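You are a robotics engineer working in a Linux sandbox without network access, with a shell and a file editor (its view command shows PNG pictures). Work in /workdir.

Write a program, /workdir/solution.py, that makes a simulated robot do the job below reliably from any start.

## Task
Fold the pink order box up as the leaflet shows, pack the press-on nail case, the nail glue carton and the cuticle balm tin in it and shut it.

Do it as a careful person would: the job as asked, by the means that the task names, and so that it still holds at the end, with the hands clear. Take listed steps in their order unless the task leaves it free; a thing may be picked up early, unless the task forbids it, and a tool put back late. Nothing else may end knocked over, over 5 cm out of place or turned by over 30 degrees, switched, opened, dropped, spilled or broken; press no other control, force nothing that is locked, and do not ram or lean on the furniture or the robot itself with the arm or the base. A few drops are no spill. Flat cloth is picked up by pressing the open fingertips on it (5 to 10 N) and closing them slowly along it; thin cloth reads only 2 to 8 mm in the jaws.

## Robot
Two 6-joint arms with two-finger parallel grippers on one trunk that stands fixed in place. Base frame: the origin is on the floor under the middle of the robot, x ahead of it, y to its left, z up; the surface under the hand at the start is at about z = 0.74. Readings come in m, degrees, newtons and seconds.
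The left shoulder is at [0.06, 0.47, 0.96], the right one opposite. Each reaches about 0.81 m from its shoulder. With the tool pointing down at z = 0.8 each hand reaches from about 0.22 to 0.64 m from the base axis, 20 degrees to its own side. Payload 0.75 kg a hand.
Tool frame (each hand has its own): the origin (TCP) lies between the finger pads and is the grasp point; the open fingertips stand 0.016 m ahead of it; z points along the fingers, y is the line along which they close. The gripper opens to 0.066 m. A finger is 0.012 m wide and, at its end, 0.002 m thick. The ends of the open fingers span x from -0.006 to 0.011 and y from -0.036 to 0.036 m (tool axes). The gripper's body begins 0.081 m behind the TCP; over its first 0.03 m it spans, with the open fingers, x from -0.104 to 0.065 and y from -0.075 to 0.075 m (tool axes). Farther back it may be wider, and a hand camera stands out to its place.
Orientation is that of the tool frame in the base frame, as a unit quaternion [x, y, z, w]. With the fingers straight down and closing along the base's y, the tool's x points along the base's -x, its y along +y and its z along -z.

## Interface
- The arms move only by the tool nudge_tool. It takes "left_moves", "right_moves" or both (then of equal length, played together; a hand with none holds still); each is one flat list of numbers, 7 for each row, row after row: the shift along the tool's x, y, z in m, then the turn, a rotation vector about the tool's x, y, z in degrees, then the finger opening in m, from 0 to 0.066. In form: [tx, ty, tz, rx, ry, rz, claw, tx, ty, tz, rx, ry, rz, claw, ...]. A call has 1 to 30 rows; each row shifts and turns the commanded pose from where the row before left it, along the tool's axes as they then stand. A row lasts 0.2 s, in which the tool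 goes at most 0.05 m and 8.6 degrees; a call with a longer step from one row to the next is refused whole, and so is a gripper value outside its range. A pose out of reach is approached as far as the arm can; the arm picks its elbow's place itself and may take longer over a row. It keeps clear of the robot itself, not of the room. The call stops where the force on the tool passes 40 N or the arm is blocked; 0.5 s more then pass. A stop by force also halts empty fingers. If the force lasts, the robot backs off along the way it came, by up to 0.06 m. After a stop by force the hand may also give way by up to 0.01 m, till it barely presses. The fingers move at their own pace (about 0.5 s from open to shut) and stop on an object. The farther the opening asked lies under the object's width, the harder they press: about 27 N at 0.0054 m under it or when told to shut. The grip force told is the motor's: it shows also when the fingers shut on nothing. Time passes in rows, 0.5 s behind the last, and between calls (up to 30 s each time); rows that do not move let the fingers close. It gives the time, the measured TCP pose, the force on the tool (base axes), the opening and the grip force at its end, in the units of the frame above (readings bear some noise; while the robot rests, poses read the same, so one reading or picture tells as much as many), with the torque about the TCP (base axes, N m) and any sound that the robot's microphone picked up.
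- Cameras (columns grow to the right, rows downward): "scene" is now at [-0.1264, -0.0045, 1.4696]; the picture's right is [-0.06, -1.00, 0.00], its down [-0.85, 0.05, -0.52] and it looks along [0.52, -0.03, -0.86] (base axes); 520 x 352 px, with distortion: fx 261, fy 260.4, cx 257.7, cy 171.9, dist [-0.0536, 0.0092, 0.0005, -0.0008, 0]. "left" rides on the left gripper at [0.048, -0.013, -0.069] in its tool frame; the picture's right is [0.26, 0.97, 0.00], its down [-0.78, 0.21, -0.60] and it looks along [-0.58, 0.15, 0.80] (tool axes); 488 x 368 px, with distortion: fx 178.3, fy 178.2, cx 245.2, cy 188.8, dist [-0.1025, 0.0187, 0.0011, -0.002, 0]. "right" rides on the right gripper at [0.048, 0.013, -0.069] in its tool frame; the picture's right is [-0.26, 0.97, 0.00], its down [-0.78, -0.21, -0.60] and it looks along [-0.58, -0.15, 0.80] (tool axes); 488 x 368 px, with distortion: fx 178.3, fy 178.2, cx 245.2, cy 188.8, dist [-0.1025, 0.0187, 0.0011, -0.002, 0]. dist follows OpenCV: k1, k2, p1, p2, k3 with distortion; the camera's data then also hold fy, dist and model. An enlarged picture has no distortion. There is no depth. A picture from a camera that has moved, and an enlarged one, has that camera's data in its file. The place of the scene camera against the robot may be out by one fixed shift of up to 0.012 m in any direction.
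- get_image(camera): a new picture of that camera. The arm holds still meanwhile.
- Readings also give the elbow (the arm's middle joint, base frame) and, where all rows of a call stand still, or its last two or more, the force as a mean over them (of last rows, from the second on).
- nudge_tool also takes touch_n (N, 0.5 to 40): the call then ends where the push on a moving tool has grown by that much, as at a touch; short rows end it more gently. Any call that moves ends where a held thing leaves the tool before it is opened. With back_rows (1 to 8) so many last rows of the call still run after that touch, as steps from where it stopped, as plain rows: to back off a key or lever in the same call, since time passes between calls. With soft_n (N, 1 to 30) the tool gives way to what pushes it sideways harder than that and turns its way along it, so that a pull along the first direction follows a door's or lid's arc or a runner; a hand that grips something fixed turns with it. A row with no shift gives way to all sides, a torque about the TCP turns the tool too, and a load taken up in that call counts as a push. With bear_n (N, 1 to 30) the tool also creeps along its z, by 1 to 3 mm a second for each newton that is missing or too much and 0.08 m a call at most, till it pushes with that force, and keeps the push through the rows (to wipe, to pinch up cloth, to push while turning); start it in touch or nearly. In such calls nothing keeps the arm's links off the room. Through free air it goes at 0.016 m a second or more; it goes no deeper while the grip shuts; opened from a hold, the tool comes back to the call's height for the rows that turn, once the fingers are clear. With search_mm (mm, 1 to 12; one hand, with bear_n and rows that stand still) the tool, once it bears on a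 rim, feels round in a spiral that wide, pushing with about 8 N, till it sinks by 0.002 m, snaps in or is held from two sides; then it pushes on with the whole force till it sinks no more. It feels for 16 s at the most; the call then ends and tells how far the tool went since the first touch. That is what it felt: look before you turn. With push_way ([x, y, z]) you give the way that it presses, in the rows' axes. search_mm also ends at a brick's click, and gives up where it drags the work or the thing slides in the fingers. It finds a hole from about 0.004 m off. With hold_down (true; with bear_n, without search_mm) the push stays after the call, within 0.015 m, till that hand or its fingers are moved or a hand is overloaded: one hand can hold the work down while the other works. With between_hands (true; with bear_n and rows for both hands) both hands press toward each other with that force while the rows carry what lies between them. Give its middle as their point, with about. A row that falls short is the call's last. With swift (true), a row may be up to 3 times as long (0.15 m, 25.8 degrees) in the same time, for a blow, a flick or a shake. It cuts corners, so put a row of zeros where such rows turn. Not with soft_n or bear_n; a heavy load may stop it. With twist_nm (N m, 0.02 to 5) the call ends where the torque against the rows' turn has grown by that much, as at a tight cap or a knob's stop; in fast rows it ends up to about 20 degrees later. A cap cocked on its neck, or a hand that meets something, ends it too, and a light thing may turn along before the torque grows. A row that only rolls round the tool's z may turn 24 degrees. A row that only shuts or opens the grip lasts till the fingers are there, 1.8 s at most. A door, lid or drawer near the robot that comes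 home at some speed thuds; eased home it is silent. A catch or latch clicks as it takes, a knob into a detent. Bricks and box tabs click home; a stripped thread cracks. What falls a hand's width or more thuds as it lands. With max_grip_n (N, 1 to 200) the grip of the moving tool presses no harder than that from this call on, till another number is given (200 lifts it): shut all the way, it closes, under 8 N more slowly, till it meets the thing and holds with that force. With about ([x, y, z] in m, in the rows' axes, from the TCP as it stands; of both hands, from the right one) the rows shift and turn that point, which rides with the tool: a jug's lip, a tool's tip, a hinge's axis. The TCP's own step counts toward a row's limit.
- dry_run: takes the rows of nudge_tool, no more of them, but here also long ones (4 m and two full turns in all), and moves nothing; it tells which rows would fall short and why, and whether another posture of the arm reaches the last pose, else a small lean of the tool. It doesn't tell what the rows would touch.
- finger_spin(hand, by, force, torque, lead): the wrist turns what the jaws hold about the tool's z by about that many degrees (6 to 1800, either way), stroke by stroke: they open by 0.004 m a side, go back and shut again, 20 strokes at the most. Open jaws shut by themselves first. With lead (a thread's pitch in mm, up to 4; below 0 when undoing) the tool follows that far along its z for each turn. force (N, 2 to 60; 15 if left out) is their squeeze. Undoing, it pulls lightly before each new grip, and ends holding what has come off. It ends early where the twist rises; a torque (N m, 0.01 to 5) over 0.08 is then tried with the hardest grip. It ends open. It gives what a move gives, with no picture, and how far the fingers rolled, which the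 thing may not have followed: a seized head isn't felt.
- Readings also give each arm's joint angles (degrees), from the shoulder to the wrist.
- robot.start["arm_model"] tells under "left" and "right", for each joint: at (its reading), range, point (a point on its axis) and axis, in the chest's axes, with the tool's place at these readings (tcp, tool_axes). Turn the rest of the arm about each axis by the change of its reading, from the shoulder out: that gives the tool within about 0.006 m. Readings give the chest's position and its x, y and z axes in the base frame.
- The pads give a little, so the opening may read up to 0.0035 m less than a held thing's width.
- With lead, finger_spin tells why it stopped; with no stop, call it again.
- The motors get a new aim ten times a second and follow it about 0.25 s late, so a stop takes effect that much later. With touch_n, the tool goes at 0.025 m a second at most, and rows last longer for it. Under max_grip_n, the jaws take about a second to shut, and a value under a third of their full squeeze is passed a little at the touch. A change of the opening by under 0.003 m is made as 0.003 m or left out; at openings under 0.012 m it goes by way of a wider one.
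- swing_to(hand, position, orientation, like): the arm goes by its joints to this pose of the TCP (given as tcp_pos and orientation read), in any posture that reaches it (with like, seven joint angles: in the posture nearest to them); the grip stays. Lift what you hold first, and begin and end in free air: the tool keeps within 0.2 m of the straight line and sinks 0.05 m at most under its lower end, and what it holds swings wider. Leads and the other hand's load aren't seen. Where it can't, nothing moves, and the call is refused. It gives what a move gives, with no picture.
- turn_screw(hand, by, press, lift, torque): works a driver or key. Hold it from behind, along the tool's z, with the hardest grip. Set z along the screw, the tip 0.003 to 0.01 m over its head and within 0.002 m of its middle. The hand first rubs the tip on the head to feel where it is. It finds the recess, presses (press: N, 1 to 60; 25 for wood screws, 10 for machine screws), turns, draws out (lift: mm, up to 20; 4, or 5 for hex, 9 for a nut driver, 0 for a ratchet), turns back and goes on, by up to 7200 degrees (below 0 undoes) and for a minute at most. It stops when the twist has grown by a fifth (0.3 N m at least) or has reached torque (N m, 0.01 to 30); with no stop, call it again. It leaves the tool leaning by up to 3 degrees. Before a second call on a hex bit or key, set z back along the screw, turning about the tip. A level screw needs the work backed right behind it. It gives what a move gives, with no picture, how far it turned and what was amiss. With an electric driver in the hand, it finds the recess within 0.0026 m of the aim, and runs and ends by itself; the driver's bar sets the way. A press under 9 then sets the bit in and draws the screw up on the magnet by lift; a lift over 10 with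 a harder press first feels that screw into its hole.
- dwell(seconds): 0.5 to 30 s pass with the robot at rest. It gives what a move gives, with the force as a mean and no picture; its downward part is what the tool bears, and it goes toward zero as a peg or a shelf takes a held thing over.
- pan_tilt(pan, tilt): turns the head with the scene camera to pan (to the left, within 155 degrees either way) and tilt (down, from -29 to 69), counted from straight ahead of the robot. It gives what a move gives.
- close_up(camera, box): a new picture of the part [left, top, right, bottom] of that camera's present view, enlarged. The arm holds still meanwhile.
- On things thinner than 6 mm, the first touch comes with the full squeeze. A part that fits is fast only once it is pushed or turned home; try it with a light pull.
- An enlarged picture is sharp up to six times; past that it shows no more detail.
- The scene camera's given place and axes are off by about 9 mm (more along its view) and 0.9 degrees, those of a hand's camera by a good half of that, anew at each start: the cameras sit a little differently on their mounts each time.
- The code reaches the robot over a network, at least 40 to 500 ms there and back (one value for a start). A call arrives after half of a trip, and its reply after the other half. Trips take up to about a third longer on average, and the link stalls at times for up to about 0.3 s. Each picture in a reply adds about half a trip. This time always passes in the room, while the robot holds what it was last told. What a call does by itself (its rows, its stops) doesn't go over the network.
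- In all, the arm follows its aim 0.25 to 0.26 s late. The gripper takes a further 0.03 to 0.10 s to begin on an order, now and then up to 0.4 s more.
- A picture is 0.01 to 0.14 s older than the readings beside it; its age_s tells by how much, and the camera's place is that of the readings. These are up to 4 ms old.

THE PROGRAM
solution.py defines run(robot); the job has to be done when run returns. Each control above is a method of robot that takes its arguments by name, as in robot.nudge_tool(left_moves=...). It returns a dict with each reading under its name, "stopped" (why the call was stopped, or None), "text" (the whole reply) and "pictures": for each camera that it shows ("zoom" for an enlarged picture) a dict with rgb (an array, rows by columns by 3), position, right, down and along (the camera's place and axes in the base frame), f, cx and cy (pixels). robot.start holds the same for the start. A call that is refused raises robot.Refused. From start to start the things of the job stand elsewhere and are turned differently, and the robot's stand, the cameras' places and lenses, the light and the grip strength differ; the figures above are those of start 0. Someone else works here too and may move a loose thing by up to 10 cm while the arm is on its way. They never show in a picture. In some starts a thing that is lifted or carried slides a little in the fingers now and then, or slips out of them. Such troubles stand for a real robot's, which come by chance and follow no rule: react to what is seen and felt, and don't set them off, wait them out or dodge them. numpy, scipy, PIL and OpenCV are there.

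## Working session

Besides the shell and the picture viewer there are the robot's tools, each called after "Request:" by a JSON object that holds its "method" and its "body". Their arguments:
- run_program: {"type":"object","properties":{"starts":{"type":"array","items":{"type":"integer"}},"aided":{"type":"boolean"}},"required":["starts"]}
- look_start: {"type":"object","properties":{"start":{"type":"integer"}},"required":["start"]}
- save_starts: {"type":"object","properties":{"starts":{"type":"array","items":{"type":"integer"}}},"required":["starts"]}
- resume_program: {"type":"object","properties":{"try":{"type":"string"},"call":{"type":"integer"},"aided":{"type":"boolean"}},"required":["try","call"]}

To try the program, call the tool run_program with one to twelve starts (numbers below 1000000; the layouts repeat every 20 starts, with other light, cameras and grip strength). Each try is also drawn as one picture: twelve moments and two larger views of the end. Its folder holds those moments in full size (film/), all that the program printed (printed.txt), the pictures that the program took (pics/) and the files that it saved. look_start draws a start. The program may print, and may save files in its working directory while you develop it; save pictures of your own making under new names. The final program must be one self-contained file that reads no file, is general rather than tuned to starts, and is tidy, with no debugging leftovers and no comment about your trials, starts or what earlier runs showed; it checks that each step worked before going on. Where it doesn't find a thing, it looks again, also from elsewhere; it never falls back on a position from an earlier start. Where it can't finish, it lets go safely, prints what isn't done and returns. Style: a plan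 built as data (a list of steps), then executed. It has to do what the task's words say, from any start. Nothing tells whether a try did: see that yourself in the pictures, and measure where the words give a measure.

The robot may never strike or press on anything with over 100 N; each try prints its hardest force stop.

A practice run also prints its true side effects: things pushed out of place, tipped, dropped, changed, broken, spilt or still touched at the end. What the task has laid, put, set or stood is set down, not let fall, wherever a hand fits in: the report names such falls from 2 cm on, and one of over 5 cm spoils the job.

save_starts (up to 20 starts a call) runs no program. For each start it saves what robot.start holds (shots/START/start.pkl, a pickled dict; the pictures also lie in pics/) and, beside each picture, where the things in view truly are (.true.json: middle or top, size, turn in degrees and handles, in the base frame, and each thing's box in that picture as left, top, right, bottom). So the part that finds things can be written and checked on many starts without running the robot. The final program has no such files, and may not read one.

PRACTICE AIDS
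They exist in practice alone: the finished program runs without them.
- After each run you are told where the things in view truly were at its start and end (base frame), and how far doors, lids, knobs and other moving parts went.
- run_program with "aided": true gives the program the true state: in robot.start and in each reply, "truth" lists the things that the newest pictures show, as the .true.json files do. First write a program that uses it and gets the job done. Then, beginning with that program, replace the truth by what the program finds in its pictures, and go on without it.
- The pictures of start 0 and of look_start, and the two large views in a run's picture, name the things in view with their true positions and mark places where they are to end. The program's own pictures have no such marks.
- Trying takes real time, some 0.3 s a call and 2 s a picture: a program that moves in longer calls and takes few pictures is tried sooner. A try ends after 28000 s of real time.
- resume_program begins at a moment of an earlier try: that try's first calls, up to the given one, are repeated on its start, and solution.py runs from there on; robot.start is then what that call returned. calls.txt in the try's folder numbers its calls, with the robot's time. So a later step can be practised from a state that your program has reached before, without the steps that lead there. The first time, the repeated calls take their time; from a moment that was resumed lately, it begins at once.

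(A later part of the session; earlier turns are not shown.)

```bash
cd /workdir && cat src/65_tasks.py
```

```text
# ---------------------------------------------------------------- tasks

PITCHES = (0, 8, -8, 16, -16, 24, -24)
SPINS = np.array([pose(R=rot_z(spin)) for spin in range(0, 360, 30)])


def holds_on_flat(spots):
    """Frames for shut fingers that press on flat card, as an array [spot and lean, spin]."""
    leans = [(0, 0)] + [(heading, lean) for lean in (14, 24, 32, 39) for heading in range(0, 360, 24)]
    return np.array([pose([*spot, CARD], aim(*lean)) for spot in spots for lean in leans])[:, None] @ SPINS


def holds_on_front_wall():
    """Frames for shut fingers that press on the finished front wall from in front, their tips lying along it."""
    frames = [by_rear_finger(np.array([x, -63.0, 49.0]), aim(heading, lean, spin - heading + 90), 0).frame
              for x in (-30, 0, 30) for lean in (32, 38, 45) for heading in range(30, 151, 15)
              for spin in (-135, -112, -90, -68, -45, 45, 68, 90, 112, 135)]
    return np.reshape(frames, (-1, 10, 4, 4))


class Task:
    """One piece of work. Each of its styles is a tuple of arguments for way and perform, led by a pitch or tilt.

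    way lists the key waypoints, from the first in free air to the last. chains names the creases that may change,
    and outcome the angles that they should have afterwards. By the allowance the hands may come nearer than usual
    to the card and to each other."""

    styles, holds, hold_force, chains, outcome = [(pitch,) for pitch in PITCHES], None, 0.0, (), {}
    among_walls, allowance = False, 0.0

    def __init__(self, name, job):
        self.name, self.job, self.angles = name, job, dict(job.angles)

    def way(self, *style):
        raise NotImplementedError

    def fetch(self, *style):
        """Waypoints in the robot's axes that come before the way."""
        return []

    def approach(self, hand, *style):
        hand.hop(self.way(*style)[0])
        self.job.observe()

    def perform(self, hand, *style):
        raise NotImplementedError


class Hinge:
    """A panel that starts out flat, seen in the plane across its crease. The rear finger works on it from outside."""

    STIFFNESS = 4.0  # N mm a degree

    def __init__(self, name, at, heading, length, pitch):
        self.name, self.heading, self.length, self.pitch = name, heading, length, pitch
        self.out, self.at = rot_z(heading)[:, 0], np.array([*at, CARD / 2])

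    def along(self, angle):
        return self.out * cos(angle) + UP * sin(angle)

    def resistance(self, angle, lever):
        return self.STIFFNESS * min(angle, 8.4 + 0.4 * angle) / lever * self.along(angle + 90)

    def beside(self, height=0.0, push=NONE):
        """The finger on the table, just outside the edge."""
        point = self.at + (self.length + 7) * self.out + (height - 1.3) * UP
        return by_rear_finger(point, jaws(self.heading + 180, 2.4, self.pitch), OPEN, push)

    def on_edge(self, angle, squeeze):
        point = self.at + (self.length + 0.6) * self.along(angle) - 1.2 * self.along(angle + 90)
        push = self.resistance(angle, self.length) - squeeze * self.along(0.7 * angle)
        return by_rear_finger(point, jaws(self.heading + 180, np.interp(angle, [20, 45], [2.4, 9]), self.pitch), 58.0, push)

    def behind(self, angle, overlap=10.0):
        """The finger outside the panel, reaching that far below its edge."""
        roll = np.interp(angle, [20, 70], [2.4, 10])
        lean = min(roll + 5.7, 90 - angle)
        edge = self.at + self.length * self.along(angle) - 2 * self.along(angle + 90)
        point = edge - min(overlap, (edge[2] - 1.5) / max(cos(lean), 0.1)) * self.along(90 - lean)
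        push = self.resistance(angle, self.length - np.interp(angle, [60, 85], [0, overlap]))
        return by_rear_finger(point, jaws(self.heading + 180, roll, self.pitch), np.interp(angle, [45, 90], [58, 36]),
                              push - np.interp(angle, [30, 60], [4, 1]) * self.along(angle), {self.name: angle})


def side_hinge(side, pitch, y=0.0):
    return Hinge(side + " side", (SIDES[side] * SIDE_X, y), 90 - 90 * SIDES[side], WALL, pitch)


class LiftEdge(Task):
    """Press on a flat panel's cut edge and raise it by friction, until its crease leaves room for a finger under it.

    The hold lies in line with the push, or the box would turn away."""

    hold_force, TOP = 17.0, 45

    def __init__(self, job, side):
        super().__init__(side + " side's edge", job)
        self.side, self.outcome, self.chains = side, {side + " side": 17.0}, [{side + " side": (0, 40)}]
        self.holds = holds_on_flat(np.outer([15, -10, -35, -55], [SIDES[side], 0]))

    def hinge(self, pitch):
        return side_hinge(self.side, pitch)

    def way(self, pitch):
        hinge = self.hinge(pitch)
        return [aside(hinge.beside(), 65 * UP), hinge.beside(), hinge.on_edge(self.TOP, 0), aside(hinge.beside(), 65 * UP)]

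    def lift(self, hand, hinge):
        """Tells whether the edge still presses on the finger at the end."""
        squeeze = min(6.0 + self.job.attempts[self.name], 10)
        hand.go(hinge.beside(8), settle=True)
        hand.go(hinge.beside(0, -6 * UP), speed=30, rest=1)
        hinge.at = hinge.at - np.clip(hand.miss(hinge.beside())[2], -4, 4) * UP
        touch = hinge.on_edge(0, squeeze)
        hand.go(touch._replace(push=touch.push - 2 * UP), speed=30, rest=3)
        hand.follow([hinge.on_edge(angle, squeeze) for angle in (0, 4, *steps(11, self.TOP, 7))], most=9)
        return hand.arm.squeeze > 1.2

    def perform(self, hand, pitch):
        hinge = self.hinge(pitch)
        if self.lift(hand, hinge):
            hand.rig.dwell(3)
            self.chains = []
        hand.go(hinge.on_edge(36, 2), aside(hinge.on_edge(27, 0), 4 * hinge.out, opening=OPEN))


class RaiseSide(Task):
    """Push a side well past upright, so that it springs back to upright."""

    styles = [(pitch, y) for pitch in PITCHES for y in (-35, 0, 35)]
    holds, hold_force = holds_on_flat(grid([-30, 0, 30], [-48, -24, 24, 48])), 17.0

    def __init__(self, job, side):
        super().__init__(side + " side", job)
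        self.side, ears = side, (side + " front ear", side + " back ear")
        self.chains = [{self.name: (0, 110), ears[0]: (-50, 10)}, {ears[1]: (-50, 10)}]
        self.outcome = {self.name: 89.0, **dict.fromkeys(ears, -16.0)}
        self.top = job.overfold(self.name, 150, 90, 160)

    def way(self, *style):
        hinge, first = side_hinge(self.side, *style), self.angles[self.name]
        start = hinge.beside(2.5) if first < 30 else aside(hinge.behind(first - 16), NONE)
        sweep = [hinge.behind(angle) for angle in np.linspace(max(first, 40), self.top, 4)]
        return [aside(start, 65 * UP), start, *sweep, aside(hinge.behind(72), 55 * UP, angles=self.outcome)]

    def perform(self, hand, *style):
        hinge = side_hinge(self.side, *style)
        hand.go(self.way(*style)[1], settle=True)
        hand.follow([hinge.behind(angle) for angle in steps(self.angles[self.name], self.top, 10)])
        self.job.overfolded[self.name] = self.top
        hand.rig.dwell(30)
        hand.go(*(aside(hinge.behind(angle), NONE, opening=36.0) for angle in steps(self.top - 10, 72, 10)))


class Twist(Task):
    """Pinch a small panel, turn it well past square, and bring it back to square."""

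    def __init__(self, name, job, point, top, wait, posture):
        super().__init__(name, job)
        self.point, self.wait, self.posture = point, wait, posture
        self.top = 90 if self.angles[name] > 90 else job.overfold(name, top, 91, 166)
        self.outcome = {name: 90.0, **posture}

    def heading(self, tilt):
        raise NotImplementedError

    def at(self, angle, tilt, opening=0.0, back=0.0):
        return pinch({**self.angles, **self.posture, self.name: angle}, self.name, self.point, self.heading(tilt), opening, back)

    def start(self, tilt, back=0.0):
        return pinch(self.angles, self.name, self.point, self.heading(tilt), 28.0, back)

    def way(self, tilt):
        turn = [self.at(angle, tilt) for angle in np.linspace(self.angles[self.name], self.top, 7)]
        return [self.start(tilt, 45), *turn, self.at(90, tilt, 20.0, 45)]

    def perform(self, hand, tilt):
        hand.go(self.start(tilt, 20), settle=True)
        hand.go(self.start(tilt), rest=1)
        hand.take(0.8, 7)
        hand.go(*(self.at(angle, tilt) for angle in steps(self.angles[self.name], self.top, 5.5)), rest=1)
        self.job.overfolded[self.name] = self.top
        hand.rig.dwell(self.wait)
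        hand.go(*(self.at(angle, tilt) for angle in steps(self.top, 90, 5.5)), rest=1)
        hand.rig.grip(hand.arm, 20)


class TurnEar(Twist):
    styles = [(0,)]
    holds, hold_force = holds_on_flat(np.vstack([grid([-50, 0, 50], [-145, -35, 35, 150]), [(0, -95), (0, 95)]])), 12.0

    def __init__(self, job, side, end):
        self.sign, wall = SIDES[side], side + " side"
        point = (self.sign * (SIDE_X + 33), (EAR_Y + 40) * (1 if end == "back" else -1))
        super().__init__(f"{side} {end} ear", job, point, 157, 10, {wall: min(job.angles[wall], 89.0)})
        self.chains = [{wall: (75, 100), self.name: (-50, 125)}]

    def heading(self, tilt):
        return 90 + 90 * self.sign


class TurnWing(Twist):
    styles, allowance = [(27,), (33,)], 15.0
    holds, hold_force = holds_on_flat(grid([-40, 0, 40], [-25, 0, 20])), 12.0

    def __init__(self, job, side):
        self.sign = SIDES[side]
        super().__init__(side + " wing", job, (self.sign * (WING_X + 31), 206), 153, 30, {})
        self.chains = [LID_CHAIN, {self.name: (-20, 125)}]

    def heading(self, tilt):
        return -90 - self.sign * tilt


LID_CHAIN = {"back": (-3, 95), "lid": (-3, 100)}


def front_rows(rows, pitch):
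    """Waypoints from rows of the rear fingertip's y and z, the roll, the opening and the push along y and z."""
    return [by_rear_finger(np.array([0, y, z]), jaws(90, roll, pitch), opening, np.array([0, *(push or (0, 0))], float))
            for y, z, roll, opening, *push in rows]


class CurlFront(LiftEdge):
    """Lift the inner wall's edge and push it over. That creases the wall top, so that a finger gets under the front wall."""

    CURL = [(-138, 38, 12, 60, 3, 0), (-125, 40, 12, 62, 3, 0), (-112, 42, 10, 64, 3, 0), (-100, 43, 8, 66, 3, 0), (-88, 43, 6, 66, 3, 0)]
    BACK = [(-110, 46, 6, 66), (-140, 50, 10, 66)]

    holds, allowance = holds_on_flat(grid([-10, 0, 10], [20, 27, 34])), 4.0
    chains, outcome = [{"front": (0, 20), "top": (0, 80)}], {"front": 4.0, "top": 55.0, "inner": 14.0}

    def __init__(self, job):
        Task.__init__(self, "wall top", job)

    def hinge(self, pitch):
        return Hinge("top", (0, -114), -90, 49.8, pitch)

    def way(self, pitch):
        return super().way(pitch)[:2] + front_rows(self.CURL[::2] + [(-140, 80, 10, 66)], pitch)

    def perform(self, hand, pitch):
        hinge = self.hinge(pitch)
        if not self.lift(hand, hinge):
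            raise Trouble("its edge slipped off the finger")
        hand.follow([hinge.on_edge(self.TOP, 4), *front_rows(self.CURL, pitch)], most=6)
        hand.rig.dwell(10)
        hand.go(*front_rows(self.BACK, pitch))


class BuildFront(Task):
    """Raise the front wall, roll the inner wall over the ears, pinch it at its foot and press its tabs home."""

    RAISE = [(-114, 4, 18, 66, 4, 0), (-111, 9, 18, 66, 4, 4), (-106, 16, 21, 66, 4, 5), (-100, 23, 24, 66, 4, 5),
             (-92, 29, 28, 66, 5, 4), (-84, 34, 32, 66, 6, 3), (-76, 38, 36, 66, 7, 1), (-68.1, 41, 42, 66, 7, -1)]
    ROLL = [(-68.1, 41, 42, 45, 7, -1), (-68.1, 30, 32, 44, 7, -4), (-68.1, 27, 19, 42, 7, -5), (-68.1, 24, 8, 40, 5, -5),
            (-68.1, 20, 2, 34, 3, -4), (-68.1, 14.5, 0, 26, 2, -4)]
    DIVE = [(-68.1, 9, 0, 28, 2, -7), (-68.1, 4, 0, 31, 2, -7)]

    holds, hold_force, allowance = holds_on_flat(grid([-20, 0, 20], [20, 27, 34])), 17.0, 6.0
    chains = [{"front": (0, 92), "top": (35, 100), "inner": (0, 110)}]
    outcome = {"front": 89.5, "top": 92.0, "inner": 87.0, **{name: 90.0 for name in CREASES if "side" in name or "front ear" in name}}

    def rise(self, pitch):
        """From free air until the front wall is up; it may have got part of the way before."""
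        front = self.angles["front"]
        if front < 28:
            return front_rows([(-140, 70, 10, 66), (-130, 20, 18, 66), (-122, 4, 18, 66), *self.RAISE], pitch)
        rows = [(y, z, 42, *rest) for y, z, _, *rest in self.RAISE if heading_of([-WALL_Y - y, z]) > min(front, 90) - 28]
        return front_rows([(rows[0][0] - 10, z, 42, 66) for z in (80, 50, rows[0][1])] + rows, pitch)

    def way(self, pitch):
        rise, roll = self.rise(pitch), front_rows(self.ROLL[::3] + self.DIVE[1:], pitch)
        return [rise[0], *rise[2:-1:3], *roll, aside(roll[-1], 80 * UP, angles=self.outcome)]

    def perform(self, hand, pitch):
        rise = self.rise(pitch)
        hand.go(*rise[:3], settle=True)
        hand.go(*rise[3:], speed=40, rest=2)
        hand.go(*front_rows(self.ROLL[:1], pitch), rest=2)
        hand.go(*front_rows(self.ROLL[1:], pitch), speed=30)
        self.press(hand, pitch, self.pinch_foot(hand, pitch))

    def pinch_foot(self, hand, pitch):
        """Bring the tabs over their slots; tells where the wall's outer face was felt."""
        for _ in range(4):
            hand.go(*front_rows(self.DIVE, pitch), speed=30, rest=2)
            hand.go(*front_rows([(-68.1, 4, 0, opening, 0, -2) for opening in (26, 21, 17, 13)], pitch), speed=12, rest=2)
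            hand.rig.grip(hand.arm, 0, max_grip_n=16)
            if hand.rig.grip(hand.arm, 0, max_grip_n=200) < 10:
                face = hand.rear_tip[1]
                hand.go(*front_rows([(face - 1, 5, 0, 18)], pitch), rest=5)
                if hand.arm.squeeze < 2:
                    return face
        raise Trouble("the inner wall did not stay down")

    @staticmethod
    def press(hand, pitch, face):
        hand.go(*front_rows([(face - 5, 12, 0, 20), (face - 5, 68, 0, 20)], pitch))
        on_top = front_rows([(face + 5.2, 50, 0, 0)], pitch)[0]
        hand.go(aside(on_top, 16 * UP), rest=3)
        hand.go(aside(on_top, 9 * UP), settle=True)
        for force in (5, 11, 16):
            hand.go(on_top._replace(push=-force * UP), speed=30, rest=3)
        hand.go(on_top, aside(on_top, 20 * UP))


def lid_shape(turn, rest):
    """How back wall, lid and flap share a turn of the flap's edge, starting from their angles at rest."""
    shares = {"back": 0.535, "lid": 0.385, "flap": 0.08}
    first = sum(rest[name] for name in shares)
    return {name: share * turn + np.clip(1 - (turn - first) / 70, 0, 1) * (rest[name] - share * first) for name, share in shares.items()}


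class LiftLid(Task):
    """Press on the flap's cut edge and raise it by friction, until there is room for a finger under it."""

    styles = [(pitch, x) for pitch in PITCHES for x in (-35, 0, 35)]
    holds, hold_force = holds_on_flat(grid([-15, 15], [-20, 10, 40])), 17.0
    chains, outcome = [LID_CHAIN, {"flap": (-5, 30)}], {"back": 2.0, "lid": 7.0}

    def at(self, turn, pitch, x, squeeze=0.0, drop=0.0):
        shape = lid_shape(turn, dict.fromkeys(self.angles, 0.0))
        edge = on_panel(shape, "flap", x, EDGE_Y + 0.6, 0.3)
        chord = unit(edge - [x, WALL_Y, CARD / 2])
        push = -squeeze * chord + min(0.02 * turn, 0.5) * np.cross(X, chord)
        return by_rear_finger(edge - drop * UP, jaws(-90, 2.4, pitch), 62.0, push, shape)

    def way(self, *style):
        beside = aside(self.at(0, *style), 7 * Y)
        return [aside(beside, 60 * UP), beside, self.at(46, *style, 12), aside(beside, 60 * UP)]

    def perform(self, hand, *style):
        beside = self.way(*style)[1]
        hand.go(aside(beside, 8 * UP), settle=True)
        hand.go(beside._replace(push=-5 * UP), speed=30, rest=1)
        grasp = (*style, 4.0 + self.job.attempts[self.name], np.clip(hand.miss(beside)[2], -4, 4))
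        touch = self.at(0, *grasp)
        hand.go(touch._replace(push=touch.push - 2 * UP), speed=30, rest=3)
        hand.follow([self.at(turn, *grasp) for turn in (0, 1.5, 4, *steps(8, 44, 4))], most=9)
        hand.rig.dwell(3)
        hand.go(*(aside(self.at(turn, *style), 2 * Y) for turn in (40, 32, 24)), aside(self.at(20, *style), 15 * Y))


class RaiseLid(Task):
    """Push the lid over the box from under the flap's edge, until it stays up by itself."""

    styles = LiftLid.styles
    holds, hold_force = holds_on_front_wall(), 9.0
    chains, outcome, TOP = LiftLid.chains, {"back": 38.0, "lid": 29.0, "flap": 1.0}, 138

    def at(self, turn, pitch, x):
        shape = lid_shape(turn, self.angles)
        edge = on_panel(shape, "flap", x, EDGE_Y + 0.6, 0.3)
        chord, roll = unit(edge - [x, WALL_Y, CARD / 2]), np.interp(turn, [15, 70], [26, 2.4])
        lean = min(roll + 5.7, 90 - turn)
        point = edge - min(24, (edge[2] - 2.5) / max(cos(lean), 0.1)) * np.array([0, sin(lean), cos(lean)])
        push = np.interp(turn, [0, 140], [0.3, 1.3]) * np.cross(X, chord) - np.interp(turn, [60, 80], [1.2, 0]) * chord
        return by_rear_finger(point, jaws(-90, roll, pitch), 62.0, push, shape)

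    def way(self, *style):
        first = sum(self.angles[name] for name in self.outcome)
        sweep = [self.at(turn, *style) for turn in np.linspace(first, self.TOP, 6)]
        return [aside(sweep[0], [0, 25, 60]), aside(sweep[0], [0, 14, 2]), *sweep[1:],
                aside(self.at(52, *style), [0, 20, 45], angles=self.outcome)]

    def perform(self, hand, *style):
        first = sum(self.angles[name] for name in self.outcome)
        hand.go(self.way(*style)[1], settle=True)
        hand.go(self.at(first, *style), speed=30, rest=1)
        hand.go(*(self.at(turn, *style) for turn in steps(first, self.TOP, 4)))
        hand.rig.dwell(30)
        hand.go(*(aside(self.at(turn, *style), NONE) for turn in steps(self.TOP - 8, 52, 9)), aside(self.at(52, *style), 20 * Y), speed=90)


class BendFlap(Task):
    """Crease the flap only so far that it will spring against the front wall and keep the lid shut."""

    styles = LiftLid.styles
    holds, hold_force = TurnWing.holds, 12.0
    chains, outcome, TOP = [LID_CHAIN, {"flap": (-5, 110)}], {"back": 25.0, "lid": 28.0, "flap": 57.0}, 103

    def at(self, flap, turn, pitch, x, opening=0.0, back=0.0):
        share = turn / (self.angles["back"] + self.angles["lid"])
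        angles = {**self.angles, "back": self.angles["back"] * share, "lid": self.angles["lid"] * share, "flap": flap}
        return pinch(angles, "flap", (x, FLAP_Y + 22), pitch - 90, opening, back)

    def way(self, *style):
        flap, turn, wanted = self.angles["flap"], self.angles["back"] + self.angles["lid"], self.outcome["flap"]
        top = self.TOP if flap < wanted else wanted - 4
        bend = [self.at(flap + (top - flap) * t, turn + (35 - turn) * t, *style) for t in steps(0, 1, 0.2)]
        return [self.at(flap, turn, *style, 30.0, 50), *bend, self.at(wanted, 60, *style), self.at(wanted, 60, *style, 30.0, 45)]

    def perform(self, hand, *style):
        _, grasp, *bend, release, _ = self.way(*style)
        hand.go(grasp._replace(opening=30.0), settle=True)
        hand.take(0.8, 7)
        hand.go(*bend, rest=1)
        hand.rig.dwell(3)
        hand.go(release, rest=1)
        hand.rig.grip(hand.arm, 30)


class Pack(Task):
    """Take an article by its long sides and set it down in its place on the floor of the box."""

    among_walls, GRIP, CARRY_Z = True, 8.0, 66.0

    def __init__(self, job, article):
        super().__init__(article.name, job)
        self.article, self.found = article, job.found[article.name]
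        turns = range(0, 180, 30) if article.length == article.width else [0]
        self.styles = [(pitch, turn, end) for pitch in (0, 12, -12, 22, -22, 30, -30) for turn in turns for end in (0, 180)]

    def grasp(self, place, floor, pitch, play):
        R = jaws(place[2] + 90, 0, pitch)
        return Waypoint(pose([*place[:2], floor + 4 + 5 * abs(sin(pitch))] + 4 * R[:, 2] * [1, 1, 0], R), min(OPEN, self.article.width + play))

    def fetch(self, pitch, turn, end):
        grasp = self.grasp(self.found.place + [0, 0, turn], TABLE_Z + self.found.floor, pitch, 22)
        return [aside(grasp, (self.CARRY_Z - self.found.floor) * UP), grasp]

    def way(self, pitch, turn, end):
        put = self.grasp(np.add(self.article.slot, [0, 0, end]), CARD, pitch, 8)
        return [aside(put, self.CARRY_Z * UP), put, aside(put, self.CARRY_Z * UP)]

    def pick_up(self, *style):
        return [w._replace(frame=inverse(self.job.box) @ w.frame) for w in self.fetch(*style)]

    def approach(self, hand, *style):
        hand.hop(self.pick_up(*style)[0])
        self.job.observe()
        before, now = self.found, self.job.locate(self.article)
        if now.score > 0.45 and np.linalg.norm(now.place[:2] - before.place[:2]) > 6:
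            raise Trouble("it has been moved")

    def perform(self, hand, *style):
        article, (over, grasp) = self.article, self.pick_up(*style)
        hand.go(aside(grasp, 22 * UP), settle=True)
        hand.go(grasp, speed=40, rest=1, settle=True)
        hand.take(article.width - 6, article.width + 6, self.GRIP)
        above, put, _ = self.way(*style)
        hand.go(over._replace(opening=0.0), speed=80)
        self.check_grip(hand)
        hand.hop(above._replace(opening=0.0), grid([-article.length / 2, article.length / 2], [-article.width / 2, article.width / 2], [22]))
        hand.rig.settle(hand.arm)
        self.check_grip(hand)
        hand.go(aside(put, 8 * UP, opening=0.0), speed=50, settle=True)
        hand.go(aside(put, -1 * UP, opening=0.0, push=-1.5 * UP), speed=20, rest=2)
        hand.go(aside(put, -1 * UP), rest=4)
        hand.rig.grip(hand.arm, put.opening, max_grip_n=200)

    def check_grip(self, hand):
        if hand.arm.gap < self.article.width - 8:
            raise Trouble("it slipped out of the fingers")


class ShutLid(Task):
    """Push the lid over with the rear finger, bend the flap in with the front one, and ease the lid home."""

    TUCK = [(149, 58), (151, 66), (152, 75), (153, 85), (154, 95), (155, 105), (157, 110), (159, 112), (161, 112), (163, 112)]
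    styles, allowance = [(pitch, x) for pitch in PITCHES[:5] for x in (-25, 0, 25)], 8.0
    holds, hold_force = RaiseLid.holds, 8.0
    chains, outcome = [LID_CHAIN, {"flap": (30, 100)}], {"back": 89.0, "lid": 90.0, "flap": 89.0}

    @staticmethod
    def shape(turn, flap):
        back = np.interp(turn, [0, 110, 130, 150, 180], [0, 68, 80, 86, 88])
        return {"back": back, "lid": turn - back, "flap": flap}

    def over(self, turn, pitch, x):
        shape, roll = self.shape(turn, self.angles["flap"]), np.interp(turn, [20, 40, 70, 120, 145], [30, 14, 2.4, 2.4, 10])
        lean = min(roll + 5.7, 90 - turn)
        edge = on_panel(shape, "lid", x, FLAP_Y + 0.5, -0.5)
        point = edge - min(34, edge[2] - 3) * np.array([0, sin(lean), cos(lean)])
        return by_rear_finger(point, jaws(-90, roll, pitch), OPEN, np.interp(turn, [60, 140], [0, 1]) * panel_poses(shape)["lid"][:3, 2], shape)

    def tuck(self, turn, flap, pitch, x):
        shape = self.shape(turn, flap)
        on_lid = on_panel(shape, "lid", x, FLAP_Y - 49.5, -0.5)
        span = on_panel(shape, "flap", x, FLAP_Y + 27, -0.5) - on_lid
        R = jaws(-90, heading_of([-span[1], span[2]]), pitch)
        return by_rear_finger(on_lid, R, min(OPEN, np.linalg.norm(span) - 1.2), 0.074 * max(flap - 58, 0) * Y, shape)

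    def lower(self, turn, roll, force, pitch, x):
        shape = self.shape(turn, 95)
        return by_rear_finger(on_panel(shape, "lid", x, FLAP_Y - 49.5, -0.5), jaws(-90, roll, pitch), 60.0, -force * UP, shape)

    def way(self, *style):
        first = min(self.angles["back"] + self.angles["lid"], 140)
        start, end = self.over(first, *style), self.lower(180, 10, 0, *style)
        rise = [self.over(turn, *style) for turn in np.linspace(first, 147, 4)[1:]]
        return [aside(start, [0, 20, 70], angles={}), aside(start, 16 * Y, angles={}), *rise,
                *(self.tuck(*row, *style) for row in self.TUCK[::3]), end, aside(end, 45 * UP)]

    def perform(self, hand, *style):
        first = min(self.angles["back"] + self.angles["lid"], 140)
        hand.go(self.way(*style)[1], settle=True)
        hand.go(*(self.over(turn, *style) for turn in steps(first, 147, 6)), speed=50, rest=2)
        for rows in (self.TUCK[:3], self.TUCK[3:6], self.TUCK[6:]):
            hand.go(*(self.tuck(*row, *style) for row in rows), speed=30, rest=2)
        last = self.tuck(164, 112, *style)
        hand.go(aside(last, -3 * Y, opening=last.opening + 6, push=-UP), self.lower(166, -8, 1, *style), speed=30, rest=2)
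        for row in ((168, 0, 1), (171, 6, 1.5), (175, 10, 2), (180, 10, 3)):
            hand.go(self.lower(*row, *style), speed=30, rest=1)
            if hand.miss(self.lower(*row, *style))[2] < -9:
                raise Trouble("the lid does not go down")
        hand.go(self.lower(180, 10, 4, *style), rest=3)
        hand.go(self.lower(180, 10, 0, *style))
```

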